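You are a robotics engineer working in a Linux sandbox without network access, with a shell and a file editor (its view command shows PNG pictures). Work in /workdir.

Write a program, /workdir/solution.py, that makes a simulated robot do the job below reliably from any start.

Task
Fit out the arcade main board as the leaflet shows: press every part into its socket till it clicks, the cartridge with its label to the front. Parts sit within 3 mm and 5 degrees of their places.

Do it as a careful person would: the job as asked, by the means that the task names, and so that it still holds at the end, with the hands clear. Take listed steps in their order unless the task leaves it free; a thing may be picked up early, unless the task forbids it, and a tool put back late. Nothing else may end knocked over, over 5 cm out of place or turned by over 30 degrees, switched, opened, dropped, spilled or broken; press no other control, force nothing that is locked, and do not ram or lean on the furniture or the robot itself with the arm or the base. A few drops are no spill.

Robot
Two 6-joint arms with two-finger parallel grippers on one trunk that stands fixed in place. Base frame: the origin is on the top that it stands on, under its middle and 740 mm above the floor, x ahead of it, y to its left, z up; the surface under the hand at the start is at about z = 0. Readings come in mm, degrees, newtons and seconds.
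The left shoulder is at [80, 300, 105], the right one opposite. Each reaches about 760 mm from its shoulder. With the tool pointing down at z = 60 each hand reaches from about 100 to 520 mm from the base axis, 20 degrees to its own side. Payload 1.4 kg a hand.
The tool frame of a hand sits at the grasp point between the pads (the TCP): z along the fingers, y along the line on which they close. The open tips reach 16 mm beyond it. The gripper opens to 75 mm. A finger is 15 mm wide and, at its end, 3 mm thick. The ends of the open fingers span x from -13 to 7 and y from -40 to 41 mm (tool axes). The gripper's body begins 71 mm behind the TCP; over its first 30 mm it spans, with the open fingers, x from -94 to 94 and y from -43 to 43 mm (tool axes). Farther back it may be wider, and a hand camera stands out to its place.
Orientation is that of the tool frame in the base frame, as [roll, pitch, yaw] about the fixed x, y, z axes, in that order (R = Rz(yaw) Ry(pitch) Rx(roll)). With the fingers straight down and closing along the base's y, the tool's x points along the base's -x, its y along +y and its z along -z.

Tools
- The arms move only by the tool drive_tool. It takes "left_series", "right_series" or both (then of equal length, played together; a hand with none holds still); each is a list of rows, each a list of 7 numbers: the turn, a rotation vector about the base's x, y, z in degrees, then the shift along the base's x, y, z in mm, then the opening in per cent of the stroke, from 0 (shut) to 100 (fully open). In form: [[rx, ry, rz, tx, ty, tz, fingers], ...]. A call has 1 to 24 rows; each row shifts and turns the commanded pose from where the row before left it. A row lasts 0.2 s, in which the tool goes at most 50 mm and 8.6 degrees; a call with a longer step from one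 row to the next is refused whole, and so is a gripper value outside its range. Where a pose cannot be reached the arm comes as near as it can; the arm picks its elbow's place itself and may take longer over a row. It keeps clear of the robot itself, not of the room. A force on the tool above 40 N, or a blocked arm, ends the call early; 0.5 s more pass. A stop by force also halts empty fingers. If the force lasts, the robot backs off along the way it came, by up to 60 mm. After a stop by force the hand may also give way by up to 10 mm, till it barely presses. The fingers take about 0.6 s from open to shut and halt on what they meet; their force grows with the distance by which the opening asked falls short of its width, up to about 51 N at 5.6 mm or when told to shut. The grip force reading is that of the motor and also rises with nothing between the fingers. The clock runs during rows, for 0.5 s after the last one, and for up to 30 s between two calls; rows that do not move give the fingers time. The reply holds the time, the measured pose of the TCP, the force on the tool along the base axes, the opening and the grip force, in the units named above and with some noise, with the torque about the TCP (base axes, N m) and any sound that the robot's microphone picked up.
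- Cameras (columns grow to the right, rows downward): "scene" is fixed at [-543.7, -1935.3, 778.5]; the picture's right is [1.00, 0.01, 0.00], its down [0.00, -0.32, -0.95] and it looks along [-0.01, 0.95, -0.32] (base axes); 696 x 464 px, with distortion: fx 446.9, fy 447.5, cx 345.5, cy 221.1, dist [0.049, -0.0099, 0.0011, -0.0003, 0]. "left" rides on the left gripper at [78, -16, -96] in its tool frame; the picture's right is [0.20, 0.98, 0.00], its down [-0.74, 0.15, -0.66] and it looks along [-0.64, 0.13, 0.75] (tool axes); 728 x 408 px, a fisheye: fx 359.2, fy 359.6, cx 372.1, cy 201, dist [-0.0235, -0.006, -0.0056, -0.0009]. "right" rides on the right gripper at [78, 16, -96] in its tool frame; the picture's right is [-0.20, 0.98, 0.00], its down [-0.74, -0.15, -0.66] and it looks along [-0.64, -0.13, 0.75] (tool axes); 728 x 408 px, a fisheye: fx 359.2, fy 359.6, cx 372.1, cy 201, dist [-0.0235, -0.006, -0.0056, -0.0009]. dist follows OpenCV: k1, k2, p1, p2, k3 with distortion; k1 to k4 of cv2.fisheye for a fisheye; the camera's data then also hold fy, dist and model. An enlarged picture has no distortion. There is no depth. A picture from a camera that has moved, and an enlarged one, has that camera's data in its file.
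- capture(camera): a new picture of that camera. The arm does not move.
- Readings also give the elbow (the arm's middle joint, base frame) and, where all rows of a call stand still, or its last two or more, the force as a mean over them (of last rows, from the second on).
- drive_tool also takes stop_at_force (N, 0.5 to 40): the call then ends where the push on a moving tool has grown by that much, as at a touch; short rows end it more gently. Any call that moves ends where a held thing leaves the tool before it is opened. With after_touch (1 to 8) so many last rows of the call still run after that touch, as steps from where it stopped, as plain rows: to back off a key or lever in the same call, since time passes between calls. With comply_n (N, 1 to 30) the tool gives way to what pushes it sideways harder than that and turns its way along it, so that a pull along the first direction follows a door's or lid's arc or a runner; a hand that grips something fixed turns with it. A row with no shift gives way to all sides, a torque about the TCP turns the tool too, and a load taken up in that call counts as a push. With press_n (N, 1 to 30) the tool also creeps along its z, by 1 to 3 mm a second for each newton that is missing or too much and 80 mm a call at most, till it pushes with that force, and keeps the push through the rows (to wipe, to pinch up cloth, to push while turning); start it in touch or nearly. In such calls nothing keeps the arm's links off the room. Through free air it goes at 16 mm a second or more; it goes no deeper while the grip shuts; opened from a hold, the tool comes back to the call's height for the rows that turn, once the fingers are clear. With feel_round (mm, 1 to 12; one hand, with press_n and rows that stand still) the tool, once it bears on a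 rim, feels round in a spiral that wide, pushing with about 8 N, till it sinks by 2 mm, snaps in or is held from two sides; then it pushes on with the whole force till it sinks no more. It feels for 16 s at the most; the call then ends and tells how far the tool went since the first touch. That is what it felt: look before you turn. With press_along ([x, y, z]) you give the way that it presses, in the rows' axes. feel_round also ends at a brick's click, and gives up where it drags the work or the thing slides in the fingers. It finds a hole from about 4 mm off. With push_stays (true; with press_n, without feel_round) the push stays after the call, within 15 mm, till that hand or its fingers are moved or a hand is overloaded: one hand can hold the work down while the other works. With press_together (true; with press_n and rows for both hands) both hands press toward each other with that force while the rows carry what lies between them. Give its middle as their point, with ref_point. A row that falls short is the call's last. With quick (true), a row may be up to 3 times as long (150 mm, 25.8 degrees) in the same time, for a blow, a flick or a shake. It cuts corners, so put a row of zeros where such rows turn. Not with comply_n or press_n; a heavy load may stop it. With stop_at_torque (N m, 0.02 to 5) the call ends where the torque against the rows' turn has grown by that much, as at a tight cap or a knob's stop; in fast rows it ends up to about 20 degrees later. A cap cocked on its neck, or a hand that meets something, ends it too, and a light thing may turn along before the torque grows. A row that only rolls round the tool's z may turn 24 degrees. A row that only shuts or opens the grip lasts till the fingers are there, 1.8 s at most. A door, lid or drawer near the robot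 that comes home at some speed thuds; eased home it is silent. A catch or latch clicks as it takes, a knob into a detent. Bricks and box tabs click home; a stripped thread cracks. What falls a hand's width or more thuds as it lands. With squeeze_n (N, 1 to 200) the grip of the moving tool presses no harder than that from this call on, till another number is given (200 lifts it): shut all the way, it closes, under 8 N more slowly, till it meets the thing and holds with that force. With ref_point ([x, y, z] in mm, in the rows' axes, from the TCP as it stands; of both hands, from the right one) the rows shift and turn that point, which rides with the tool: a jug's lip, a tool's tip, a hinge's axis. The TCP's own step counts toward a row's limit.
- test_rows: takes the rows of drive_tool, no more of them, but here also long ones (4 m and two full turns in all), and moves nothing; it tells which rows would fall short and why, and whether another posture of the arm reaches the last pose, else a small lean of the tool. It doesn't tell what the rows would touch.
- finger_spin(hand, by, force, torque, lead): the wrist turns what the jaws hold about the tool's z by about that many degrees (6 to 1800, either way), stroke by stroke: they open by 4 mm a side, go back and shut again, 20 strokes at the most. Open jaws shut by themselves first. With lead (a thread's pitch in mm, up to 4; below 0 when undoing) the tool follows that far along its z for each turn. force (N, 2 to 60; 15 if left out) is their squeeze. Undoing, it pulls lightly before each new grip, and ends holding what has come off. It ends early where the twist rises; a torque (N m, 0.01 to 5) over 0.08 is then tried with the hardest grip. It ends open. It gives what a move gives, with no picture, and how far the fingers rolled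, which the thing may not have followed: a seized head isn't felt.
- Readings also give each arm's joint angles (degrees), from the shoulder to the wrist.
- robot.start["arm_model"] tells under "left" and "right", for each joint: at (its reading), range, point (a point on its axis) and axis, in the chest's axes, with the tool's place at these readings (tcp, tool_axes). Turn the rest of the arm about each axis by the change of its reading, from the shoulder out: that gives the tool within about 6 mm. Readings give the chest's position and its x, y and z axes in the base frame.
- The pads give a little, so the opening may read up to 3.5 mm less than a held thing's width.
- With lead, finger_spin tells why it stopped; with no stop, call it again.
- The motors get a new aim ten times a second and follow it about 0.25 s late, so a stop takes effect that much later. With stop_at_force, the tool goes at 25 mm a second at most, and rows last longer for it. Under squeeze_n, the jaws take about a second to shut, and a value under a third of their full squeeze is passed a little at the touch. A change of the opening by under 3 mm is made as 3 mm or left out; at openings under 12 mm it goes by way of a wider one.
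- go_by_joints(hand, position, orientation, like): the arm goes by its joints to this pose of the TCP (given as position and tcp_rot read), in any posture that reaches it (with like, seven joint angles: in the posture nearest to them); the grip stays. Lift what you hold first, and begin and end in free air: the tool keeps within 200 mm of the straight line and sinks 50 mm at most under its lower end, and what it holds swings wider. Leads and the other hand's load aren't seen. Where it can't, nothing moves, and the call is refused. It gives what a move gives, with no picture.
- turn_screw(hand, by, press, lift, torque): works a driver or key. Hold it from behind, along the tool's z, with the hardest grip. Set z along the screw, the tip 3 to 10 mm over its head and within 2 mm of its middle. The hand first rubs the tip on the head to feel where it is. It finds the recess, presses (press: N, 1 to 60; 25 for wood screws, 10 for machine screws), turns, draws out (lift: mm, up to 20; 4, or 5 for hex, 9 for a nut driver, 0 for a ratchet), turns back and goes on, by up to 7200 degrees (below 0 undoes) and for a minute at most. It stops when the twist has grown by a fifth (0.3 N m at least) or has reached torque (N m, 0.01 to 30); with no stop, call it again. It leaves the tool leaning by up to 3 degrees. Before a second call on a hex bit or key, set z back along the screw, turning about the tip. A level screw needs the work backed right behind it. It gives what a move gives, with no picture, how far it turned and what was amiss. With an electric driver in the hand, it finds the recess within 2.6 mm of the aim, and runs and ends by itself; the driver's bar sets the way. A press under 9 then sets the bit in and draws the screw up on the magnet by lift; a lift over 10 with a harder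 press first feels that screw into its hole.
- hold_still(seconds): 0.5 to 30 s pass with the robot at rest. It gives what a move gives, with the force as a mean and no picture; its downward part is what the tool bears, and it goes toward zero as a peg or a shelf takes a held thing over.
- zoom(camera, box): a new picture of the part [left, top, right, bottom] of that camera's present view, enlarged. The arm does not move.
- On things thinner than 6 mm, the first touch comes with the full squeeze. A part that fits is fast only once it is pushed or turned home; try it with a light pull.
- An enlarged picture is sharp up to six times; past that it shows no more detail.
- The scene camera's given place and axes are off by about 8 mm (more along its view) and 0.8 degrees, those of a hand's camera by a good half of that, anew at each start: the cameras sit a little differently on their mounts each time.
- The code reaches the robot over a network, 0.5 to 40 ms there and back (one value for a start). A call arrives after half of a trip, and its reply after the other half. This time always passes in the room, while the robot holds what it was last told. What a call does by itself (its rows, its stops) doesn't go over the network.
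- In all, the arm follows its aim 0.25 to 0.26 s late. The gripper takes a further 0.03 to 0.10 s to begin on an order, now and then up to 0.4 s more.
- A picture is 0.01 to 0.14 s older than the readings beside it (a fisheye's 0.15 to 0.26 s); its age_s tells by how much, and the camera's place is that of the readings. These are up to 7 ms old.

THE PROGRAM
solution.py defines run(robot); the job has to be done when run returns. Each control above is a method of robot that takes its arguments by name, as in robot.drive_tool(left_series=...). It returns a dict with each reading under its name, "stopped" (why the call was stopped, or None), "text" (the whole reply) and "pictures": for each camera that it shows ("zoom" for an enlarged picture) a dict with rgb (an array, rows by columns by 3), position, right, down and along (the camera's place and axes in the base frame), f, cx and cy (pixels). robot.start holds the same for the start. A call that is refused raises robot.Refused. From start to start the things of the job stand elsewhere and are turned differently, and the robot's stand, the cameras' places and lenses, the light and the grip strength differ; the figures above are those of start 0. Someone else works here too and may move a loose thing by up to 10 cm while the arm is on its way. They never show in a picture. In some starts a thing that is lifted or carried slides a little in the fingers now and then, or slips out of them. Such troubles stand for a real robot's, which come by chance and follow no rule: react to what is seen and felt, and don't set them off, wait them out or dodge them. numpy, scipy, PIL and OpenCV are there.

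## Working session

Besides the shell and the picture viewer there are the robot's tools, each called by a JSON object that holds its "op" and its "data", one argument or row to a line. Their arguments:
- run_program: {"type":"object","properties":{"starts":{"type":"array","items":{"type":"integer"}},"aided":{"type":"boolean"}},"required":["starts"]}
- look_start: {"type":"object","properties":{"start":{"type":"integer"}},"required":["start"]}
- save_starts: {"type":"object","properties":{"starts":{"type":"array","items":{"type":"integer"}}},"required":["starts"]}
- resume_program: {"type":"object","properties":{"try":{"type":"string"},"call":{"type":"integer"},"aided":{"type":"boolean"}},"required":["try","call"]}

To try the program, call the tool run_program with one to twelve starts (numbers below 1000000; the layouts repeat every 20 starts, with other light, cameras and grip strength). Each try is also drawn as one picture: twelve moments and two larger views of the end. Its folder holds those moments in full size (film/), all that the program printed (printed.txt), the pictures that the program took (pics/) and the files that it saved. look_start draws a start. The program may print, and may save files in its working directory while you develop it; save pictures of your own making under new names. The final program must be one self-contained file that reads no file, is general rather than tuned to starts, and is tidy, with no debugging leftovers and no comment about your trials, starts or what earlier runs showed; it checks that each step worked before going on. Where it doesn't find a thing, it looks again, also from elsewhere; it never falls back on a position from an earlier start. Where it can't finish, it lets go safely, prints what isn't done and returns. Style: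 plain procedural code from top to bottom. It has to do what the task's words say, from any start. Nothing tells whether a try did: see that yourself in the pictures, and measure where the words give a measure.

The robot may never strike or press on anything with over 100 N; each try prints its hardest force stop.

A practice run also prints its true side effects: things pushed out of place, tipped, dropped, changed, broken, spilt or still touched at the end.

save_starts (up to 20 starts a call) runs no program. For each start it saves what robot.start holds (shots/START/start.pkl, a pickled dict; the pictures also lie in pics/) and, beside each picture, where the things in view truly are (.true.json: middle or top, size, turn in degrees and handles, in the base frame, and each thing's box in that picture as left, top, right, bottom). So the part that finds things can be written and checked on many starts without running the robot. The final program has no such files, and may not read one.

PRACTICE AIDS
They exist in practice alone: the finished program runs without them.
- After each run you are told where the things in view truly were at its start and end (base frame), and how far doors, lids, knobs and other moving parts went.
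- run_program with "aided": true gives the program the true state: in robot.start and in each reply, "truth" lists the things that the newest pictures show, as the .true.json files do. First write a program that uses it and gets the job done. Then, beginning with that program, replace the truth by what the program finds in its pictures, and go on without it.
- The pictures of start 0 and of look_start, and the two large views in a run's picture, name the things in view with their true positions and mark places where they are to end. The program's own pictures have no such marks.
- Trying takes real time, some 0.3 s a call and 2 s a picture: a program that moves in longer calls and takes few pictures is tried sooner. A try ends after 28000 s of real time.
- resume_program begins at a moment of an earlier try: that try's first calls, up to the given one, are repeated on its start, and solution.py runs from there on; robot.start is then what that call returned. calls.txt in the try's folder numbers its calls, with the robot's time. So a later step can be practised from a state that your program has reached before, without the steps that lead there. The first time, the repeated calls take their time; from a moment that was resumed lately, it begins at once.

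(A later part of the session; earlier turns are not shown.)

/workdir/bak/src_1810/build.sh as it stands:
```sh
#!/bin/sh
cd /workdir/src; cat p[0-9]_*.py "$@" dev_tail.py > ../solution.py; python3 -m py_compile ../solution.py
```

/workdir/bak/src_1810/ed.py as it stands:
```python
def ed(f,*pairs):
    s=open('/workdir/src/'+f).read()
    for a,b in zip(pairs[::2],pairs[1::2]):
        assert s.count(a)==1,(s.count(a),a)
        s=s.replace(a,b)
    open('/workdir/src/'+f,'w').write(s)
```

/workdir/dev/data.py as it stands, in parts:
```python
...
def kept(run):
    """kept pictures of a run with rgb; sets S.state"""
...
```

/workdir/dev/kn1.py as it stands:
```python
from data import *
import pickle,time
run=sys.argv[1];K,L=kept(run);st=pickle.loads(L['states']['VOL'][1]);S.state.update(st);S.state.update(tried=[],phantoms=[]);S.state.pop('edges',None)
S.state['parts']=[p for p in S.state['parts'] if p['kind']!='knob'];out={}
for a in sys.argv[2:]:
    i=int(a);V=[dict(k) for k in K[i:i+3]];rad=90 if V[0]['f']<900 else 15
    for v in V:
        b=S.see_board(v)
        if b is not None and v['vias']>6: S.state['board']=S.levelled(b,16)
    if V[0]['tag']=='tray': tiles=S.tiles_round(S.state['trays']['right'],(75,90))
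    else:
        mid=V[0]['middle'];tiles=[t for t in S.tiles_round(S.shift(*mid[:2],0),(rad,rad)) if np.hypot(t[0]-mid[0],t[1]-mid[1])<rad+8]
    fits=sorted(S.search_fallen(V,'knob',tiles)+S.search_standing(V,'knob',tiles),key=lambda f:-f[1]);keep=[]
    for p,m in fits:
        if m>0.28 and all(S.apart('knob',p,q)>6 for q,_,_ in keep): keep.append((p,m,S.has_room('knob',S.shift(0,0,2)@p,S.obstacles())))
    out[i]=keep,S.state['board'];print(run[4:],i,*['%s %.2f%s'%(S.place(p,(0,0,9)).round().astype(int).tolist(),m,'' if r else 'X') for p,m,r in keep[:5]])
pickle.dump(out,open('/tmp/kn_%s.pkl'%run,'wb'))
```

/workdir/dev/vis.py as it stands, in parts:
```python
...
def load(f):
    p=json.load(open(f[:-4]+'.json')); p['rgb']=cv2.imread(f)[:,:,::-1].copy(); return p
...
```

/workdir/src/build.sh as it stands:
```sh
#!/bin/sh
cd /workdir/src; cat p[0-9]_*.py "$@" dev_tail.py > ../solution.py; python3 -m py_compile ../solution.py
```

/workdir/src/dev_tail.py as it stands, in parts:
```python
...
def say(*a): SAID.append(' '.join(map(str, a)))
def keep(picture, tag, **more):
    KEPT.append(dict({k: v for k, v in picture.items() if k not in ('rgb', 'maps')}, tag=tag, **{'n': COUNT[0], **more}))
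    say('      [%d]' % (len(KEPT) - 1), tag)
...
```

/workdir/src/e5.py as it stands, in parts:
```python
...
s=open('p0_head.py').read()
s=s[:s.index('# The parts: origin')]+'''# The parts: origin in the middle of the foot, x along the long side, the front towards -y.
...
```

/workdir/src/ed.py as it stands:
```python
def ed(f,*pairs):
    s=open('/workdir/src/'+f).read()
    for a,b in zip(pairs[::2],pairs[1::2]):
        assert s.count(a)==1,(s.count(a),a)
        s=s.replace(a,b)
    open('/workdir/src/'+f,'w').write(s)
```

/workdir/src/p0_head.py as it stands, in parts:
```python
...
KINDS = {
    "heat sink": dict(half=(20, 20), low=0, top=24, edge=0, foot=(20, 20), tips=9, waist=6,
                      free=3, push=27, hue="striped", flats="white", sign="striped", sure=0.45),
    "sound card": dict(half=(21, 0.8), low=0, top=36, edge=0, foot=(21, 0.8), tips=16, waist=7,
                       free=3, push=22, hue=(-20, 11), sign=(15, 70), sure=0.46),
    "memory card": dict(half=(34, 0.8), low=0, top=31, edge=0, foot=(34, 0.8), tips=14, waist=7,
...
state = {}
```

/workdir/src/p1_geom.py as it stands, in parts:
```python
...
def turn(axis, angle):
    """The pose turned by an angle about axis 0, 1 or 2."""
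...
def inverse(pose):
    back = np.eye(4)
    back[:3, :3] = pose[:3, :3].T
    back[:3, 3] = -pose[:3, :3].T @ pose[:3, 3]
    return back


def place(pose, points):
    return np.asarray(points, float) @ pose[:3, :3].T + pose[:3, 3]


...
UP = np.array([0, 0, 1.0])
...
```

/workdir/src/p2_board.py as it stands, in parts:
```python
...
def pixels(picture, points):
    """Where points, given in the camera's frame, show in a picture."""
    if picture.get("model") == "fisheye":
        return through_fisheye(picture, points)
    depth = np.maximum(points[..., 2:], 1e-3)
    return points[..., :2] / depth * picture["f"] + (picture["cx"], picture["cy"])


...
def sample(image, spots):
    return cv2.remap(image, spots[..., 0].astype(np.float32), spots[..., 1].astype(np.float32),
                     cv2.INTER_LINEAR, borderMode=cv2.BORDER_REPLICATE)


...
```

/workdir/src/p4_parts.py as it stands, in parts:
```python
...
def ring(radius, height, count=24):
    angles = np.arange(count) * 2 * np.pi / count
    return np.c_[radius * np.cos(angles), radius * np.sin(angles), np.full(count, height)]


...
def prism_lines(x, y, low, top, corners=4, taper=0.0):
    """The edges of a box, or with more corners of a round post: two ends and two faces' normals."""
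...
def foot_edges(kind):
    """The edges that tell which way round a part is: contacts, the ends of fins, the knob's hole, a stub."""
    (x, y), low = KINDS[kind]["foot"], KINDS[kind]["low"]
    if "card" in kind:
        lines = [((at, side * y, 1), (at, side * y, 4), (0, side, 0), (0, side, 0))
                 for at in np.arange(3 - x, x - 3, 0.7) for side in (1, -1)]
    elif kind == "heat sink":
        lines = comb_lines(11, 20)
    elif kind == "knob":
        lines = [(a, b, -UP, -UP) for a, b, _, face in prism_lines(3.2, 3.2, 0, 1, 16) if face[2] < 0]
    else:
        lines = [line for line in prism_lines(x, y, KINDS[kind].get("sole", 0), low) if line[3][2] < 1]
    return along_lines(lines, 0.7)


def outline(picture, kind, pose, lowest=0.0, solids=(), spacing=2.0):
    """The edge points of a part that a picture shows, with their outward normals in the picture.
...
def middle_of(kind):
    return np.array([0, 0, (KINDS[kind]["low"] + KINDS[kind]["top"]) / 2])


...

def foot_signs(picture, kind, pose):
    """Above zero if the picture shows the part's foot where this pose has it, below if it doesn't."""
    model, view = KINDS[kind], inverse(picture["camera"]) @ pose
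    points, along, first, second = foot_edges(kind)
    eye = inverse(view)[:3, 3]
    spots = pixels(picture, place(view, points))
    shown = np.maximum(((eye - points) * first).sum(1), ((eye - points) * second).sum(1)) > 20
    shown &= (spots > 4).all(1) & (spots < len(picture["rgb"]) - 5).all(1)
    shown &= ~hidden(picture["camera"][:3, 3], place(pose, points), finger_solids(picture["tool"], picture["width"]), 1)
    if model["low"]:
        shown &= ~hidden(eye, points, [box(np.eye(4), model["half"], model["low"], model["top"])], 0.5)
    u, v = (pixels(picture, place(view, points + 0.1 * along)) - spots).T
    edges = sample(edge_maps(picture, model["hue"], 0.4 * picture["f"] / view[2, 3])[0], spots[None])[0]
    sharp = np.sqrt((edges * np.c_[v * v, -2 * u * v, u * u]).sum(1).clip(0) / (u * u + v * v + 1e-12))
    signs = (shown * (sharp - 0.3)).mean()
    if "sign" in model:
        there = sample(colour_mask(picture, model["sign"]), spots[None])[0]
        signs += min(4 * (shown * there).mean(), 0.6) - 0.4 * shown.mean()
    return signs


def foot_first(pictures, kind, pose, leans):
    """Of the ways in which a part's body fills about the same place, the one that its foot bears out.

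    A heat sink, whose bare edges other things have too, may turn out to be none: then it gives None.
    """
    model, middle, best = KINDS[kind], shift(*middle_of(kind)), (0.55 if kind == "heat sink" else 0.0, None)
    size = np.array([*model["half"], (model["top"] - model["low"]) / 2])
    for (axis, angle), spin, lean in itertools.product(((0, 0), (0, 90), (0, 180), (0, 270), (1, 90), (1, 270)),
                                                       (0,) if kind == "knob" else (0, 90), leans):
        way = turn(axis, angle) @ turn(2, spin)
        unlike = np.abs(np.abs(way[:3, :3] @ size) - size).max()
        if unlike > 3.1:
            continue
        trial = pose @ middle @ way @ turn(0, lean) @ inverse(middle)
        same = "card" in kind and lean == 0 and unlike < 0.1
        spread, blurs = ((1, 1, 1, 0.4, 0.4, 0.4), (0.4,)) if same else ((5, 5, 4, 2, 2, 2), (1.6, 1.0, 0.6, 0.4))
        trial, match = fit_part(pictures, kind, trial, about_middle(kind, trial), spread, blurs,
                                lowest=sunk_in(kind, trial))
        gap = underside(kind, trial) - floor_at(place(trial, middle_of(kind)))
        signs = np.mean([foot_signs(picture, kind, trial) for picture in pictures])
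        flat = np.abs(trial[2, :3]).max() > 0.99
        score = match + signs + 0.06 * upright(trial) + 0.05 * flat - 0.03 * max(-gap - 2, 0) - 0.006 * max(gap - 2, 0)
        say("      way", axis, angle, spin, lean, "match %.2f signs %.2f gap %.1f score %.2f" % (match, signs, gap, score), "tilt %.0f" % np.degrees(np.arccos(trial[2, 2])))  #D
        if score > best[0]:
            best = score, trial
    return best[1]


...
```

```bash
cd /workdir/src; cat p7_work.py
```

```text
# ---------------------------------------------------------------------------------------------
# Picking a part up

def close_look(hand, kind, pose, margin):
    corners = place(pose, part_corners(kind))
    return zoom_on(hand, np.vstack([corners + margin * step for step in (*np.eye(3), *-np.eye(3))]))


def see_resting(hand, part, spread):
    """Measures a resting part anew from where the hand is; gives the likeness as a share of a sure one."""
    kind, pose = part["kind"], part["pose"]
    picture = close_look(hand, kind, pose, 2 * spread + 3)
    others = [part_solid(other["kind"], other["pose"]) for other in state["parts"] if other is not part]
    loose = (0.1, 0.1, 0.25, spread, spread, 0.1) if upright(pose) else (0.6, 0.6, 0.8, spread, spread, 0.15)
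    starts = [pose @ shift(x, 0, 0) for x in ((0, -2.5, 2.5) if "card" in kind and spread > 1 else (0,))]
    blurs = (0.6, 0.3) if spread < 1.5 else (1.2, 0.6, 0.3)
    pose, match = max((fit_part([picture], kind, start, about_middle(kind, start), loose, blurs,
                                lowest=sunk_in(kind, pose), solids=others) for start in starts), key=lambda fit: fit[1])
    keep(picture, "standing", kind=kind, pose=pose, match=match)  #D
    say("    standing %.2f" % match, difference(pose, part["pose"]).round(1), "z %.1f" % pose[2, 3])  #D
    part["pose"] = pose
    return match / KINDS[kind]["sure"]


def see_offered(hand, part, spread):
    """Measures a part that the other hand holds out, in all the pictures taken on the way to it."""
    kind, pose = part["kind"], part["pose"]
    part["pictures"].append(close_look(hand, kind, pose, 2 * spread + 3))
    fingers = finger_solids(pose @ inverse(part["in hand"]), grip_width(OTHER[hand]))
    blurs = (0.6, 0.3) if spread < 3 else (3, 2, 1.2, 0.6, 0.3)
    pose, match = fit_part(part["pictures"][-3:], kind, pose, pose @ shift(*middle_of(kind)),
                           (0.4 * spread,) * 3 + (spread,) * 3, blurs, solids=fingers)
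    keep(part["pictures"][-1], "offered", kind=kind, pose=pose, match=match)  #D
    say("    offered %.2f" % match, difference(inverse(tool(hand)) @ pose, inverse(tool(hand)) @ part["pose"]).round(1))  #D
    part["pose"] = pose
    return match / KINDS[kind]["sure"]


def holding(hand):
    return state["held"][hand] is not None and abs(grip_width(hand) - state["held"][hand]["width"]) < 2


def see_held(hand):
    """Measures how the part sits in the fingers; tells whether it is there."""
    if not holding(hand):
        return False
    part = state["held"][hand]
    kind, pads = part["kind"], tool(hand) @ shift(0, 0, TIP - 6)
    pose = tool(hand) @ part["in hand"]
    picture = close_look(hand, kind, pose, 5)
    still = fit_part([picture], kind, pose, pads, (0.15, 0.3, 0.15, 0.3, 0.45, 0.05), (0.4, 0.2))
    slipped = fit_part([picture], kind, pose, pads, (0.15, 4, 0.15, 1.0, 0.45, 2.5), (1.0, 0.6, 0.4, 0.2))
    pose, match = slipped if slipped[1] > still[1] + 0.08 else still
    keep(picture, "held", kind=kind, pose=pose, match=match)  #D
    say("    held", *["%.2f %s" % (f[1], difference(inverse(pads) @ f[0], inverse(pads) @ tool(hand) @ part["in hand"]).round(1)) for f in (still, slipped)], "SLIP" * int(match != still[1]), grip_width(hand))  #D
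    part["in hand"] = inverse(tool(hand)) @ pose
    return match > 0.45 * KINDS[kind]["sure"]


def squared(in_hand, grip):
    """A part's pose in the tool's frame once the fingers have centred it and laid it flat."""
    axis = in_hand[:3, np.abs(in_hand[1, :3]).argmax()]
    spin = np.degrees(np.cross(axis * np.sign(axis[1]), (0, 1, 0)))
    middle = place(in_hand @ grip, (0, 0, TIP - 6))
    return shift(middle[0], 0, middle[2]) @ nudge(np.r_[spin, 0, 0, 0]) @ shift(*-middle) @ in_hand


def close_on(part, take, target, see):
    """Brings the open fingers round a part and shuts them; tells whether they hold it.

    target() gives the tool's pose for the grip, and see() measures the part anew.
    """
    hand = take["hand"]
    for _ in range(4):
        if not (jiggle(hand, command_for(hand, target()), 4, stay=3) and see(hand, part, 0.8) > 0.55):
            return False
        miss = place(inverse(tool(hand)), target()[:3, 3])
        say("    miss", miss.round(1))  #D
        if miss[2] > 5:
            return False
        if np.all(np.abs(miss) < (2.2, 1.3, 2.0 if upright(part["pose"]) else 1.2)):
            break
        state["slack"][hand] = state["slack"][hand] + 0.7 * (joints(hand, target())[0] - joints(hand, tool(hand))[0])
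    in_hand = squared(inverse(tool(hand)) @ part["pose"], take["grip"])
    set_opening(hand, 0)
    if abs(grip_width(hand) - take["width"] + 1) > 2.5:
        say("    bad width", grip_width(hand))  #D
        set_opening(hand, take["opening"])
        return False
    state["held"][hand] = {"kind": part["kind"], "in hand": in_hand, "width": grip_width(hand), "home": part["pose"]}
    return True


def pick(part, take, sure):
    """Takes a resting part up, if the first look at it is this sure; tells whether the hand holds it."""
    hand, grip, kind = take["hand"], take["grip"], part["kind"]
    state["tried"].append(take.get("way"))
    use(hand)

    def target(height=0.0):
        pose = part["pose"]
        if upright(pose):
            middle = place(pose, (0, 0, KINDS[kind]["tips"] + 6))
            pose = level(*middle[:2], pose[2, 3], heading(pose))
        return eased(hand, shift(0, 0, height) @ pose @ grip, 1.0)

    over = max(place(part["pose"], part_corners(kind))[:, 2].max(), 14) - place(target(), (0, 0, TIP))[2] + 8
    if not (fly(hand, overhead(hand, target(over)), take["opening"]) and see_resting(hand, part, 3.0) > sure
            and settle(hand, target(over)) and see_resting(hand, part, 1.5) > 0.6
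            and close_on(part, take, target, see_resting)):
        return False
    forget(part)
    up = eased(hand, shift(0, 0, 18) @ tool(hand), 1.0)
    jiggle(hand, command_for(hand, up), 1.6, twist=0.8)
    say("    lifted", difference(tool(hand), up).round(1), state["reply"][hand + "_contact_force"])  #D
    return see_held(hand)


def hand_over(first, take, meeting):
    """Passes a held part to the other hand, which takes it by its top; tells whether that holds it."""
    giver, hand, grip, back = first["hand"], take["hand"], take["grip"], shift(0, 0, -STAND_OFF)
    if not (fly(giver, meeting @ first["grip"] @ back) and fly(hand, meeting @ grip @ back, take["opening"])
            and settle(giver, meeting @ first["grip"]) and see_held(giver)):
        park(hand)
        return False
    part = dict(state["held"][giver], pose=tool(giver) @ state["held"][giver]["in hand"], pictures=[])
    grip = beside(grip, take["opening"], dict(first, grip=inverse(part["in hand"])))[1]
    over = KINDS[part["kind"]]["top"] - KINDS[part["kind"]]["tips"] + 6
    near = all(settle(hand, part["pose"] @ shift(0, 0, over + height) @ grip) and see_offered(hand, part, spread) > 0.6
               for height, spread in ((35, 7.0), (14, 2.5), (0, 1.5)))
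    taken = near and close_on(part, take, lambda: part["pose"] @ grip, see_offered)
    leaving = giver if taken else hand
    if taken:
        state["held"][hand]["home"], state["held"][giver] = None, None
        set_opening(giver, max(grip_width(giver) + 9, 13))
    jiggle(leaving, command_for(leaving, tool(leaving) @ shift(0, 0, -25)), 4, stay=0)
    glide(leaving, tool(leaving) @ shift(0, 0, 25 - STAND_OFF), 30)
    park(leaving)
    state["busy"] = OTHER[leaving]
    return taken and see_held(hand)


# ---------------------------------------------------------------------------------------------
# Pressing a part home

def tool_for(hand, pose):
    """The tool's pose that puts the held part at a pose."""
    return pose @ inverse(state["held"][hand]["in hand"])


def held_from(hand, pose):
    """Where the held part's foot is in the frame of a pose."""
    return (inverse(pose) @ tool(hand) @ state["held"][hand]["in hand"])[:3, 3]


def press(hand, pose, force, sway=0.0):
    """Pushes the held part straight down with a force, as it stands at a pose.

    With sway, a sideways force then goes round twice and works the part down a socket's lead-in.
    """
    command = command_for(hand, tool_for(hand, pose))
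    foot = (command @ state["held"][hand]["in hand"])[:3, 3]
    if not jiggle(hand, strained(hand, command, foot, (0, 0, -force)), 6):
        return False
    sizes = np.interp(range(19), (0, 4, 13, 18), (0, sway, sway, 0))
    return not sway or drive(hand, [strained(hand, command, foot, turn(2, 45 * i)[:3, :3] @ (size, 0, -force))
                                    for i, size in enumerate(sizes)])


def approach(name, hand):
    """Brings the held part low over its socket; tells whether it got there."""
    height = SOCKETS[name][4] - SOCKETS[name][3] + 17
    for _ in range(4):
        before = state["board"]
        if not fly(hand, overhead(hand, tool_for(hand, before @ seat(name)))) or not holding(hand):
            return False
        if look_at_board(hand) is None and not find_board(hand):
            return False
        if np.linalg.norm((state["board"] - before)[:2, 3]) < 12:
            before = state["board"]
            if not see_held(hand) or reach(hand, tool_for(hand, before @ seat(name))) < 0.5:
                return False
            if not settle(hand, eased(hand, tool_for(hand, before @ seat(name) @ shift(0, 0, height)), 1.0)):
                return False
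            if look_at_board(hand) is not None and np.linalg.norm((state["board"] - before)[:2, 3]) < 8:
                return True
    return False


def hover(hand, name, spot):
    """Holds the part at a spot in the frame of its seat; gives that frame, or None."""
    place_of = state["board"] @ seat(name)
    for _ in range(4):
        if not settle(hand, tool_for(hand, place_of @ shift(*spot))) or not holding(hand):
            return None
        board = look_at_board(hand)
        if board is None or np.linalg.norm((board @ seat(name) - place_of)[:3, 3]) > 8:
            return None
        place_of = board @ seat(name)
        miss = held_from(hand, place_of) - spot
        say("    hover", miss.round(1))  #D
        if np.abs(miss[:2]).max() < 0.7:
            break
    return place_of if np.abs(miss).max() < 3 else None


def push_home(name, hand, place_of, hopeful):
    """Lowers the part and presses it; gives how far it had sunk into the socket under a light push."""
    model, depth = KINDS[SOCKETS[name][0]], SOCKETS[name][4] - SOCKETS[name][3]

    def now():
        return place_of @ shift(0, 0, np.clip(held_from(hand, place_of)[2], 0, depth + 3))

    jiggle(hand, command_for(hand, tool_for(hand, place_of @ shift(0, 0, depth - 4))), 1.3, stay=1)
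    say("    down", held_from(hand, place_of).round(1), state["reply"][hand + "_contact_force"])  #D
    going = state["clicked"] or press(hand, now(), 3) and press(hand, now(), 5, sway=3.0)
    sunk = depth - held_from(hand, place_of)[2]
    say("    push 6", held_from(hand, place_of).round(1), "of", depth, state["reply"][hand + "_contact_force"])  #D
    force = 6  #D
    if going and (sunk > model["free"] or hopeful):
        for force in range(12, model["push"] + 1, 5):
            if state["clicked"] or not press(hand, now(), force):
                break
            say("    push", force, held_from(hand, place_of).round(1), "of", depth, state["reply"][hand + "_contact_force"])  #D
    press(hand, place_of @ shift(*held_from(hand, place_of)), 1)
    TALLY.append((name, sum(t[0] == name for t in TALLY), force, bool(state["clicked"])))  #D
    return sunk


def insert(name, hand):
    """Brings the held part over its socket and presses it home; tells whether it clicked."""
    part, depth = state["held"][hand], SOCKETS[name][4] - SOCKETS[name][3]
    place_of = None
    for attempt, (along, across) in enumerate(SEARCH):
        if place_of is None and not approach(name, hand) or not see_held(hand):
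            return False
        offset = inverse(part["in hand"])[:2, :2] @ (along, across)
        place_of = hover(hand, name, (*offset, depth + 3))
        if place_of is None:
            continue
        state["clicked"] = False
        sunk = push_home(name, hand, place_of @ shift(*offset, 0), attempt % 3 == 1)
        if DEBUG > 1 or not state["clicked"]:  #D
            look_at_board(hand); keep(close_look(hand, part["kind"], tool(hand) @ part["in hand"], 5), "seated" if state["clicked"] else "touch", kind=part["kind"], pose=tool(hand) @ part["in hand"], name=name)  #D
        say("    rest", held_from(hand, place_of).round(1), "attempt", attempt, "CLICK" * int(state["clicked"]))  #D
        if state["clicked"]:
            return True
        # A picture leaves open how far off the part is along the line of sight; the rim tells.
        ray = (part["in hand"] - lens_mount(hand))[:3, 3]
        error = np.clip(0.8 * (1.2 - sunk), -2, 2.5) / -(tool(hand)[2, :3] @ ray)
        part["in hand"] = shift(*error * ray) @ part["in hand"]
        jiggle(hand, command_for(hand, tool_for(hand, place_of @ shift(*offset, depth + 6))), 2.5, twist=0.8)
    return False


def let_go(hand):
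    state["held"][hand] = None
    set_opening(hand, max(grip_width(hand) + 8, 13))
    jiggle(hand, command_for(hand, eased(hand, shift(0, 0, 32) @ tool(hand), 1.0)), 6, stay=0)


def put_down(hand, pose):
    """Sets the held part down at a pose and lets go of it."""
    if pose is not None and holding(hand) and fly(hand, eased(hand, shift(0, 0, 14) @ tool_for(hand, pose), 1.0)):
        jiggle(hand, command_for(hand, tool_for(hand, pose)), 1.5, twist=0.8)
        sunk = (tool(hand) @ state["held"][hand]["in hand"] - pose)[2, 3]
        press(hand, shift(0, 0, max(sunk, 0)) @ pose, 2, sway=1.2 * upright(pose))
    let_go(hand)


def empty_hands():
    """Sets down what the hands still hold, and notes where it has left them."""
    for hand in SIDE:
        part = state["held"][hand]
        if part:
            home = part["home"]
            if home is None and holding(hand):
                home = free_place(hand, part["kind"], levelled(tool(hand), 0), [inverse(part["in hand"])])
            use(hand)
            put_down(hand, home)
            state["lost"][part["kind"]] = tool(hand)[:3, 3]


def lay_anew(part):
    """Takes a part up any way it can, bound for a free place and a handier turn; tells whether it tried."""
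    kind, pose, model = part["kind"], part["pose"], KINDS[part["kind"]]
    spots = [(axis, (0, 0, share * model["top"])) for axis in (0, 1) for share in (0.45, 0.7)]
    spots += [(2, (share * model["half"][0], 0, model["top"] / 2)) for share in (0, -0.4, 0.4)]
    proper = shift(*place(pose, (0, 0, model["waist"]))) @ turn(2, heading(pose @ turn(1, 90))) @ DOWN
    for _, take in low_grasps(part, pose, spots)[:4]:
        goal = free_place(take["hand"], kind, pose, [take["grip"], inverse(pose) @ proper][:2 - upright(pose)])
        if goal is not None:
            say("  LAY ANEW", take["hand"], goal[:3, 3].round())  #D
            if pick(part, take, 0.7):
                state["held"][take["hand"]]["home"] = goal
            return True
    return False


def make_room(part):
    """Moves what hems a part in, or the part itself; gives the part that has to be looked for again."""
    goal = place_away_from(part)
    if goal is not None and slide_board(goal):
        return part
    near = sorted(state["parts"], key=lambda other: np.linalg.norm((other["pose"] - part["pose"])[:3, 3]))[:3]
    near = [other for other in near if np.linalg.norm((other["pose"] - part["pose"])[:3, 3]) < 90]
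    return next((other for other in near if lay_anew(other)), part)


def find_again(part):
    """Sets down what the hands still hold, and looks for the part where it was left or last seen."""
    kind = part["kind"]
    forget(part)
    state["lost"][kind] = place(part["pose"], middle_of(kind))
    empty_hands()
    look_for(kind, state["lost"][kind], 90)
```

```bash
cd /workdir/dev; (timeout 550 python3 kn1.py 037_start6 156 159 228 231 235 &  timeout 550 python3 kn1.py 037_start14 113 116; timeout 500 python3 kn1.py 037_start12 119 122 137 152 164 179 212 221; wait) 2>&1 | tail -18
```

```text
start14 113 [333, -142, 22] 0.58 [278, -212, 5] 0.35X [297, -69, 22] 0.33X [331, -16, 26] 0.32X [278, -209, 11] 0.32X
start14 116 [332, -142, 24] 0.55 [323, -168, 13] 0.31
start6 156 [271, -71, 21] 0.52X [265, -107, 19] 0.51X [219, 11, 23] 0.34 [265, -106, 28] 0.30X [284, -36, 24] 0.30X
start6 159 [366, -30, 12] 0.33
start6 228 [381, 24, 11] 0.32 [380, 28, 17] 0.29
start6 231 [382, 25, 9] 0.33
start6 235 [382, 24, 9] 0.37 [285, 1, 24] 0.30X
start12 119 [199, -197, 9] 0.45X [245, -290, 12] 0.33X [200, -202, 16] 0.32X [300, -198, 14] 0.31X [304, -241, 14] 0.30X
start12 122 [190, -193, 14] 0.40X
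start12 137 [199, -197, 10] 0.43X [245, -291, 11] 0.33X [199, -201, 14] 0.33X [304, -252, 11] 0.30X [197, -286, 14] 0.29X
start12 152 [282, 4, 20] 0.37X [305, 108, 33] 0.34 [282, 6, 28] 0.32X [406, -63, 13] 0.28X
start12 164 [198, -192, 13] 0.38X [276, -28, 25] 0.36X [276, -18, 27] 0.32X [285, -31, 31] 0.30X [244, -192, 13] 0.29X
start12 179 [196, -203, 19] 0.43 [199, -196, 14] 0.38X [245, -290, 12] 0.32X [298, -198, 15] 0.29X
start12 212 [196, -203, 19] 0.42 [199, -198, 16] 0.40X [245, -290, 11] 0.32X [299, -198, 13] 0.31X [197, -286, 14] 0.29X
start12 221 [306, -189, 15] 0.38X [277, -27, 26] 0.35X
```

```bash
cd /workdir/dev; cat > kn2.py <<'E'
from data import *
import pickle,cv2
rows=[]
for a in sys.argv[1:]:
    run,i,j=a.split(':');i=int(i);K,L=kept(run);out=pickle.load(open('/tmp/kn_%s.pkl'%run,'rb'));keep,board=out[i];p,m,r=keep[int(j)]
    S.state.update(pickle.loads(L['states']['VOL'][1]));S.state['board']=board;S.state.pop('edges',None);row=[]
    for v in K[i:i+3]:
        v=dict(v);view=S.inverse(v['camera'])@p;c=S.pixels(v,S.place(view,[(0,0,9)]))[0];h=20*v['f']/view[2,3];s=110/h
        M=np.array([[s,0,110-s*c[0]],[0,s,110-s*c[1]]]);im=cv2.warpAffine(v['rgb'],M,(220,220),flags=cv2.INTER_CUBIC);im=(255*(im/255)**0.7).astype(np.uint8)
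        o=S.outline(v,'knob',p)
        for q in S.pixels(v,S.place(view,o['points'])): cv2.circle(im,tuple(int(t) for t in M@[*q,1]),1,(255,0,0),-1)
        for q in S.pixels(v,S.place(view,[(0,0,0)])): cv2.circle(im,tuple(int(t) for t in M@[*q,1]),2,(0,255,0),-1)
        cv2.putText(im,'%s %d %.2f'%(run[9:],i,m),(2,12),0,0.4,(255,255,0));row.append(im)
    rows.append(np.hstack(row))
if len(rows)%2: rows.append(0*rows[0])
cv2.imwrite('/workdir/v/a.png',np.vstack([np.hstack(rows[k:k+2]) for k in range(0,len(rows),2)])[...,::-1])
E
python3 kn2.py 037_start0:97:0 037_start0:100:0 037_start0:156:1 037_start6:159:0 037_start6:231:0 037_start14:116:0 037_start12:179:0 037_start0:156:0 037_start6:156:2 037_start12:152:1
```

```text
(no output)
```

View /workdir/v/a.png

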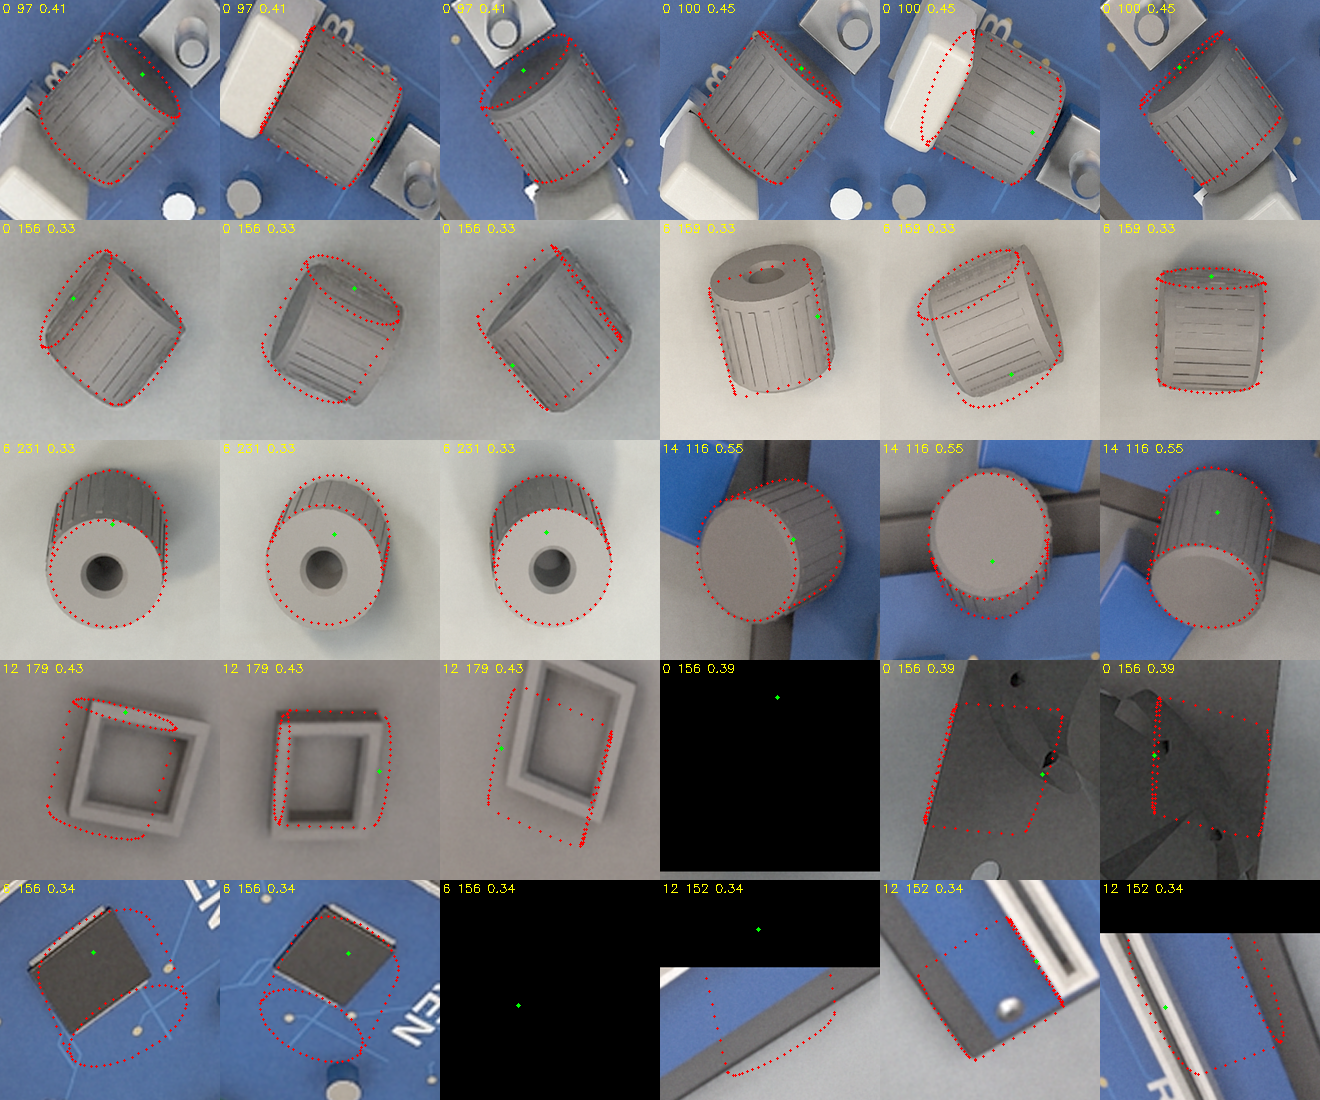

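```bash
cd /workdir/src; sed -n '/^def colour_mask/,/^def part_edges/p' p4_parts.py; cd ../dev; cat > kn3.py <<'E'
from data import *
import cv2
K,L=kept('037_start12');ims=[]
for i in (179,180,181):
    v=K[i];c=S.pixels(v,S.place(S.inverse(v['camera']),[(203,-243,19)]))[0].astype(int);x,y=np.clip(c-150,0,np.array(v['rgb'].shape[1::-1])-300)
    ims.append(v['rgb'][y:y+300,x:x+300])
cv2.imwrite('/workdir/v/a.png',np.hstack(ims)[...,::-1])
E
python3 kn3.py
```

```text
def colour_mask(picture, hue):
    """How much each pixel, from 0 to 1, looks like a part of this hue."""
    maps = picture.setdefault("maps", {})
    if maps.get("hue") == hue:
        return maps["mask"]
    if "hsv" not in maps:
        rgb = cv2.GaussianBlur(picture["rgb"].astype(np.float32), (0, 0), 0.9)
        few = rgb[::7, ::7].reshape(-1, 3) + 1
        grey = few[(few.max(1) < 1.45 * few.min(1)) & (few.min(1) > 45)]
        cast = np.median(grey / grey.mean(1, keepdims=True), 0) if len(grey) > 300 else 1
        maps["hsv"] = cv2.cvtColor((rgb / cast).astype(np.float32), cv2.COLOR_RGB2HSV)
    tone, saturation, value = np.moveaxis(maps["hsv"], 2, 0)
    plain = np.clip((0.33 - saturation) / 0.1, 0, 1)
    scale = picture["f"] / np.clip(picture["camera"][2, 3] - 15, 110, 260)
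    if hue == "striped":
        disc = cv2.getStructuringElement(cv2.MORPH_ELLIPSE, (int(3.5 * scale) | 1,) * 2)
        lines = cv2.morphologyEx(np.log(value + 15), cv2.MORPH_TOPHAT, disc) * plain
        disc = cv2.getStructuringElement(cv2.MORPH_ELLIPSE, (int(7.5 * scale) | 1,) * 2)
        mask = np.clip((cv2.morphologyEx(lines, cv2.MORPH_CLOSE, disc) - 0.1) / 0.15, 0, 1)
    elif hue in ("white", "dark"):
        small = cv2.resize(np.clip(value, 0, 255).astype(np.uint8), None, fx=0.125, fy=0.125)
        ground = cv2.resize(cv2.medianBlur(small, int(7 * scale) | 1), value.shape[::-1])
        ratio = (value + 5) / (ground + 5.0)
        mask = plain * np.clip((ratio - 1.08) / 0.2 if hue == "white" else (0.97 - ratio) / 0.15, 0, 1)
    else:
        inside = (hue[1] - hue[0]) / 2 - np.abs(wrap(tone - np.mean(hue)))
        mask = (np.clip(inside / 4 + 0.5, 0, 1) * np.clip((saturation - 0.24) / 0.14, 0, 1)
                * np.clip((value * saturation - 8) / 10, 0, 1))
    # Only one hue's maps are kept at a time, to spare memory.
    maps.update(hue=hue, mask=mask.astype(np.float32), slopes={})
    return maps["mask"]


def edge_maps(picture, hue, blur):
    """At a blur in pixels: the edges by direction, and the colour mask with its slopes."""
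    mask, maps = colour_mask(picture, hue), picture["maps"]
    blur = 1.4 ** max(round(np.log(blur) / np.log(1.4)), 0)
    gain = 2.5 * blur / 8
    if blur not in maps:
        light = cv2.GaussianBlur(np.sqrt(picture["rgb"].astype(np.float32) + 10), (0, 0), blur)
        du, dv = cv2.Sobel(light, -1, 1, 0) * gain, cv2.Sobel(light, -1, 0, 1) * gain
        tensor = np.dstack([(du * du).sum(2), (du * dv).sum(2), (dv * dv).sum(2)])
        near = cv2.dilate(np.sqrt(tensor[..., 0] + tensor[..., 2]), np.ones((int(3 * blur) | 1,) * 2))
        maps[blur] = tensor / (cv2.GaussianBlur(near, (0, 0), blur)[..., None] + 0.7) ** 2
    if blur not in maps["slopes"]:
        mask = cv2.GaussianBlur(mask, (0, 0), blur)
        maps["slopes"][blur] = np.dstack([cv2.Sobel(mask, -1, 1, 0) * gain, cv2.Sobel(mask, -1, 0, 1) * gain, mask])
    return maps[blur], maps["slopes"][blur]


def prism_lines(x, y, low, top, corners=4, taper=0.0):
    """The edges of a box, or with more corners of a round post: two ends and two faces' normals."""
    plan = ring(x, 0, corners) if corners > 4 else np.array([(x, y, 0), (-x, y, 0), (-x, -y, 0), (x, -y, 0)], float)
    sides = np.cross(np.roll(plan, -1, 0) - plan, UP)
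    sides /= np.linalg.norm(sides, axis=1, keepdims=True)
    upper, lower = plan + top * UP, plan - taper * np.sign(plan) + low * UP
    lines = []
    for i, side in enumerate(sides):
        j = (i + 1) % corners
        lines += [(upper[i], upper[j], side, UP), (lower[i], lower[j], side, -UP),
                  (lower[i], upper[i], side, sides[i - 1])]
    return lines


def along_lines(lines, spacing):
    """Points along edges, the edges' directions and the normals of their two faces."""
    rows = []
    for a, b, first, second in np.array(lines, float):
        length = np.linalg.norm(b - a)
        count = round(length / spacing / (4 if first @ second == 1 else 1) + 0.35)
        rows += [(a + (b - a) * (i + 0.5) / count, (b - a) / length, first, second) for i in range(count)]
    return np.moveaxis(np.array(rows), 1, 0)


def comb_lines(low, top):
    """The ends of the heat sink's fins."""
    y = KINDS["heat sink"]["half"][1]
    return [((x, side * y, low), (x, side * y, top), (0, side, 0), (0, side, 0)) for x in FINS for side in (1, -1)]


def part_edges(kind, spacing, toppled):
```

View /workdir/v/a.png

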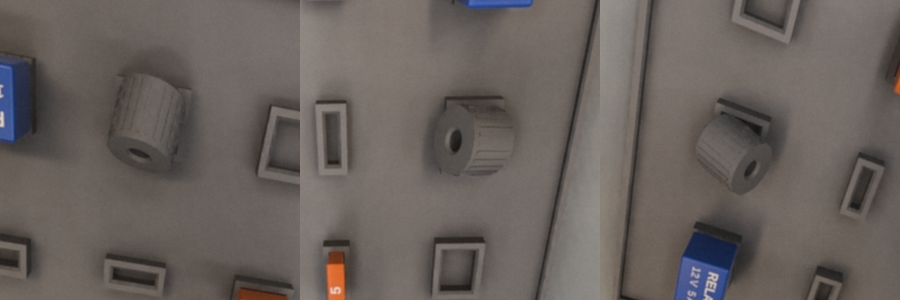

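```bash
cd /workdir/src; cat > /tmp/e.py <<'E'
from ed import ed
ed('p4_parts.py','''    elif kind == "knob":
        lines = [(a, b, -UP, -UP) for a, b, _, face in prism_lines(3.2, 3.2, 0, 1, 16) if face[2] < 0]
''','',
'''contacts, the ends of fins, the knob's hole, a stub."""''','''contacts, the ends of fins, a stub."""''',
'''def foot_signs(picture, kind, pose):
    """Above zero if the picture shows the part's foot where this pose has it, below if it doesn't."""
''','''def knob_signs(picture, pose):
    """Above zero if the picture shows ribs along a knob at this pose, a hole in its foot and none in its top."""
    view, top = inverse(picture["camera"]) @ pose, KINDS["knob"]["top"]
    eye, scale = inverse(view)[:3, 3] - middle_of("knob"), picture["f"] / view[2, 3]
    view, slant = view @ turn(2, np.degrees(np.arctan2(eye[1], eye[0]))), eye[2] / np.linalg.norm(eye)
    light = np.log(picture["rgb"].mean(2, dtype=np.float32) + 10)

    def shades(points, blur):
        spots = pixels(picture, place(view, points.reshape(-1, 3))).reshape(len(points), -1, 2)
        return sample(cv2.GaussianBlur(light, (0, 0), blur * scale), spots)

    side = np.array([ring(10.3, z, 200)[np.arange(-25, 26)] for z in np.linspace(4, top - 4, 32)])
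    ripple = shades(side, 0.1) - shades(side, 0.4)
    across, along = (np.abs(np.diff(ripple.mean(axis))).mean() for axis in (0, 1))
    ribs = np.log((across + 0.001) / (along + 0.001))
    end = np.array([[(0, y, top * (slant > 0) + z) for y in (0, -6.5, 6.5)] for z in np.linspace(-2, 2, 9)])
    middle, *flanks = shades(end, 0.6).T
    hole = (np.min(flanks, 0) - middle).max()
    return ribs, hole, slant


def foot_signs(picture, kind, pose):
    """Above zero if the picture shows the part's foot where this pose has it, below if it doesn't."""
''')
E
PYTHONPATH=. python3 /tmp/e.py; sed -n '/^def sample/,/^$/p' p1_geom.py p2_board.py; ./build.sh; cd ../dev; cat > kn4.py <<'E'
from data import *
import pickle
for run in ('037_start0','037_start6','037_start14','037_start12'):
    K,L=kept(run);out=pickle.load(open('/tmp/kn_%s.pkl'%run,'rb'))
    for i,(keep,board) in out.items():
        for p,m,r in keep[:3]:
            if r or m>0.45:
                print(run[9:],i,S.place(p,(0,0,9)).round().astype(int).tolist(),'%.2f'%m,'' if r else 'X','f%d'%K[i]['f'],*['| %.1f %.2f %.1f'%S.knob_signs(v,p) for v in K[i:i+3]])
E
python3 kn4.py
```

```text
def sample(image, spots):
    return cv2.remap(image, spots[..., 0].astype(np.float32), spots[..., 1].astype(np.float32),
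                     cv2.INTER_LINEAR, borderMode=cv2.BORDER_REPLICATE)

0 97 [179, -151, 27] 0.41  f580 | 2.1 0.30 -0.3 | 2.4 -0.09 0.1 | 2.1 0.04 -0.3
0 97 [78, -211, 9] 0.28  f580 | 0.6 -0.00 0.9 | -0.1 0.04 0.7 | 0.5 -0.01 0.8
0 100 [180, -151, 27] 0.45  f1290 | 2.8 0.27 -0.1 | 2.7 -0.20 0.3 | 1.7 0.06 -0.1
0 156 [84, -274, 18] 0.39  f580 | 1.2 0.00 -0.2 | 0.4 -0.04 0.0 | -0.0 0.10 -0.1
0 156 [165, -241, 12] 0.33  f580 | -0.4 0.07 -0.3 | -0.6 0.01 -0.4 | -0.4 0.06 0.1
0 159 [305, -304, 14] 0.46 X f580 | -0.6 0.01 -0.1 | 0.1 0.03 0.0 | -1.1 -0.01 0.3
0 180 [301, -400, 8] 0.51 X f580 | 2.3 -0.19 -0.0 | 1.5 0.13 0.3 | 0.5 0.29 -0.0
0 192 [165, -240, 12] 0.34  f580 | 2.2 0.03 -0.0 | 2.3 0.14 0.3 | 2.1 0.02 -0.0
0 207 [165, -30, 16] 0.63 X f580 | 1.1 0.03 0.0 | 1.0 0.08 0.3 | 0.8 -0.16 0.0
6 156 [271, -71, 21] 0.52 X f580 | -0.3 0.08 -0.2 | 0.1 -0.08 0.2 | -0.8 0.02 -0.2
6 156 [265, -107, 19] 0.51 X f580 | -0.3 -0.01 -0.2 | -1.0 -0.03 0.1 | 0.1 0.02 -0.3
6 156 [219, 11, 23] 0.34  f580 | 0.9 0.01 0.6 | 0.7 -0.05 0.6 | -0.7 0.00 0.8
6 159 [366, -30, 12] 0.33  f1290 | -0.8 -0.00 0.0 | -1.5 0.04 0.4 | -1.9 0.12 -0.2
6 228 [381, 24, 11] 0.32  f580 | -0.1 -0.05 -0.5 | 0.2 0.21 -0.2 | 0.1 -0.14 -0.2
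6 228 [380, 28, 17] 0.29  f580 | -0.2 0.10 -0.3 | -0.2 0.59 0.1 | 0.1 -0.05 -0.3
6 231 [382, 25, 9] 0.33  f1290 | 2.7 1.66 0.9 | 1.1 1.19 1.0 | 2.8 1.35 0.9
6 235 [382, 24, 9] 0.37  f580 | 1.8 1.67 0.9 | 1.1 1.21 0.9 | 1.8 1.30 1.0
14 113 [333, -142, 22] 0.58  f580 | 1.6 -0.01 0.8 | 1.8 0.00 0.9 | 0.9 -0.00 0.6
14 116 [332, -142, 24] 0.55  f1290 | 2.4 -0.01 0.9 | 2.6 -0.02 1.0 | 1.7 -0.08 0.7
14 116 [323, -168, 13] 0.31  f1290 | 0.3 -0.11 0.8 | 0.7 -0.03 0.9 | 0.7 -0.05 0.9
12 119 [199, -197, 9] 0.45 X f580 | 1.5 0.01 0.2 | 0.5 0.22 0.4 | 2.1 -0.04 -0.1
12 152 [305, 108, 33] 0.34  f580 | -0.7 -0.08 -0.1 | -0.2 0.02 -0.0 | -0.8 -0.02 0.3
12 179 [196, -203, 19] 0.43  f580 | 0.2 0.04 -0.1 | -0.4 0.02 0.1 | 0.7 0.26 0.0
12 212 [196, -203, 19] 0.42  f580 | 0.3 0.01 -0.1 | -0.2 0.03 0.1 | 0.7 0.23 0.0
```

```bash
cd /workdir/src; cat > /tmp/e.py <<'E'
from ed import ed
ed('p4_parts.py','''    across, along = (np.abs(np.diff(ripple.mean(axis))).mean() for axis in (0, 1))
    ribs = np.log((across + 0.001) / (along + 0.001))
    end = np.array([[(0, y, top * (slant > 0) + z) for y in (0, -6.5, 6.5)] for z in np.linspace(-2, 2, 9)])
    middle, *flanks = shades(end, 0.6).T
    hole = (np.min(flanks, 0) - middle).max()
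    return ribs, hole, slant
''','''    across, along = (np.median(np.abs(np.diff(ripple.mean(axis)))) + 0.0005 for axis in (0, 1))
    end = shades(np.array([[(0, y, top * (slant > 0)) for y in np.arange(-6, 6.1, 0.5)]]), 0.3)[0]
    flanks = np.r_[end[:3], end[-3:]]
    hole = np.abs(end[7:-7] - flanks.mean()).mean() - flanks.std()
    say("          ribs %.1f hole %.2f slant %.1f" % (np.log(across / along), hole, slant))  #D
    return 0.3 * np.clip(np.log(across / along), 0, 2) - 0.15 - np.clip(3 * slant, -1, 1) * (min(hole, 0.3) - 0.05)
''',
'''    """Above zero if the picture shows the part's foot where this pose has it, below if it doesn't."""
''','''    """Above zero if the picture shows the part's foot where this pose has it, below if it doesn't."""
    if kind == "knob":
        return knob_signs(picture, pose)
''',
'''    A heat sink, whose bare edges other things have too, may turn out to be none: then it gives None.
''','''    A grey part, whose bare edges other things have too, may turn out to be none: then it gives None.
''',
'''(0.55 if kind == "heat sink" else 0.0, None)''','''(0.55 * (kind in ("heat sink", "knob")), None)''')
E
PYTHONPATH=. python3 /tmp/e.py; ./build.sh; cd ../dev; cat > kn4.py <<'E'
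from data import *
import pickle,time
for run in sys.argv[1:]:
    K,L=kept(run);out=pickle.load(open('/tmp/kn_%s.pkl'%run,'rb'));S.state.update(pickle.loads(L['states']['VOL'][1]));S.state.pop('edges',None)
    for i,(keep,board) in out.items():
        S.state['board']=board;V=[dict(k) for k in K[i:i+3]]
        for p,m,r in keep[:3]:
            if r:
                log=[];S.say=lambda *a:log.append(' '.join(map(str,a)));t=time.time()
                q=S.foot_first(V,'knob',p,(0,) if m>0.42 else (0,-25,25))
                ways=sorted([(float(log[k+3].split('score')[1].split()[0]),k) for k in range(0,len(log),4)],reverse=True)
                print(run[9:],i,S.place(p,(0,0,9)).round().astype(int).tolist(),'%.2f'%m,'->',None if q is None else (S.place(q,(0,0,9)).round().astype(int).tolist(),q[:3,2].round(1).tolist()),[w for w,_ in ways[:4]],'|'.join(' '.join(l.split()[1::2]) for l in log[ways[0][1]:ways[0][1]+3]),'%.0fs'%(time.time()-t))
E
python3 kn4.py 037_start0 037_start14 > /tmp/o1 2>&1 & python3 kn4.py 037_start6 037_start12 > /tmp/o2 2>&1; wait; cat /tmp/o1 /tmp/o2
```

```text
0 97 [179, -151, 27] 0.41 -> ([179, -151, 29], [0.0, -0.1, 1.0]) [0.76, 0.74, 0.71, 0.68] 1.8 0.12 0.9|2.0 -0.09 1.0|0.7 -0.02 0.9 4s
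0 97 [78, -211, 9] 0.28 -> None [0.41, 0.39, 0.3, 0.26] 0.6 0.00 0.9|1.2 0.01 0.7|0.7 0.01 0.8 2s
0 100 [180, -151, 27] 0.45 -> ([179, -151, 27], [1.0, -0.0, 0.1]) [0.87, 0.81, 0.42, 0.31] 2.0 0.01 -0.1|2.1 -0.04 0.3|1.8 -0.03 -0.1 2s
0 156 [84, -274, 18] 0.39 -> None [0.55, 0.53, 0.46, 0.43] 2.5 -0.00 1.0|1.9 -0.00 1.0|1.1 0.03 0.9 3s
0 156 [165, -241, 12] 0.33 -> ([165, -240, 14], [-0.9, 0.5, -0.0]) [0.84, 0.84, 0.69, 0.63] 1.9 0.10 -0.2|2.2 -0.01 0.2|1.6 -0.00 -0.1 3s
0 192 [165, -240, 12] 0.34 -> ([165, -240, 12], [0.9, -0.5, -0.0]) [0.67, 0.65, 0.53, 0.49] 1.5 -0.04 -0.0|1.6 -0.00 0.3|1.5 0.00 -0.0 3s
14 113 [333, -142, 22] 0.58 -> ([333, -142, 22], [0.1, -0.5, 0.9]) [0.74, 0.63, 0.29, 0.16] 1.7 0.00 0.8|2.0 -0.01 0.9|0.8 -0.00 0.6 2s
14 116 [332, -142, 24] 0.55 -> ([332, -142, 24], [0.1, -0.5, 0.9]) [0.81, 0.71, 0.21, -0.0] 1.9 -0.00 0.9|2.2 -0.00 1.0|1.3 -0.02 0.7 2s
14 116 [323, -168, 13] 0.31 -> None [0.39, 0.39, 0.38, 0.36] 0.4 -0.04 0.7|0.4 -0.03 0.8|1.0 -0.04 0.9 3s
6 156 [219, 11, 23] 0.34 -> None [0.22, 0.19, 0.18, 0.15] 1.0 -0.00 0.6|0.8 0.04 0.6|-0.8 -0.00 0.8 3s
6 159 [366, -30, 12] 0.33 -> ([365, -31, 11], [0.8, 0.6, -0.0]) [0.9, 0.83, 0.62, 0.56] 1.9 0.11 -0.5|2.0 0.04 -0.2|2.1 0.02 -0.1 4s
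6 228 [381, 24, 11] 0.32 -> None [0.47, 0.36, 0.28, 0.28] 0.8 1.04 -0.9|1.2 0.24 -1.0|0.3 0.00 -0.8 4s
6 228 [380, 28, 17] 0.29 -> ([380, 26, 16], [0.0, -0.0, -1.0]) [0.75, 0.62, 0.41, 0.32] 1.9 1.34 -0.9|1.4 -0.04 -0.9|1.5 0.19 -0.9 3s
6 231 [382, 25, 9] 0.33 -> ([382, 25, 10], [-0.0, -0.0, -1.0]) [1.05, 0.62, 0.33, 0.27] 2.4 1.14 -0.9|1.2 1.12 -0.9|2.0 1.30 -0.9 4s
6 235 [382, 24, 9] 0.37 -> ([382, 25, 10], [0.0, -0.0, -1.0]) [1.1, 0.69, 0.61, 0.34] 1.5 1.39 -0.9|1.6 1.04 -0.9|2.3 1.22 -0.9 3s
12 152 [305, 108, 33] 0.34 -> ([305, 106, 33], [-0.1, -0.2, 1.0]) [0.65, 0.49, 0.48, 0.46] 3.2 -0.02 1.0|1.4 0.06 1.0|1.3 -0.07 0.9 3s
12 179 [196, -203, 19] 0.43 -> None [0.42, 0.39, 0.32, 0.32] -0.1 0.08 0.9|0.2 0.00 0.7|1.6 0.01 1.0 2s
12 212 [196, -203, 19] 0.42 -> None [0.46, 0.44, 0.29, 0.27] 0.9 0.12 -0.9|-0.2 0.07 -0.9|2.8 0.37 -1.0 2s
```

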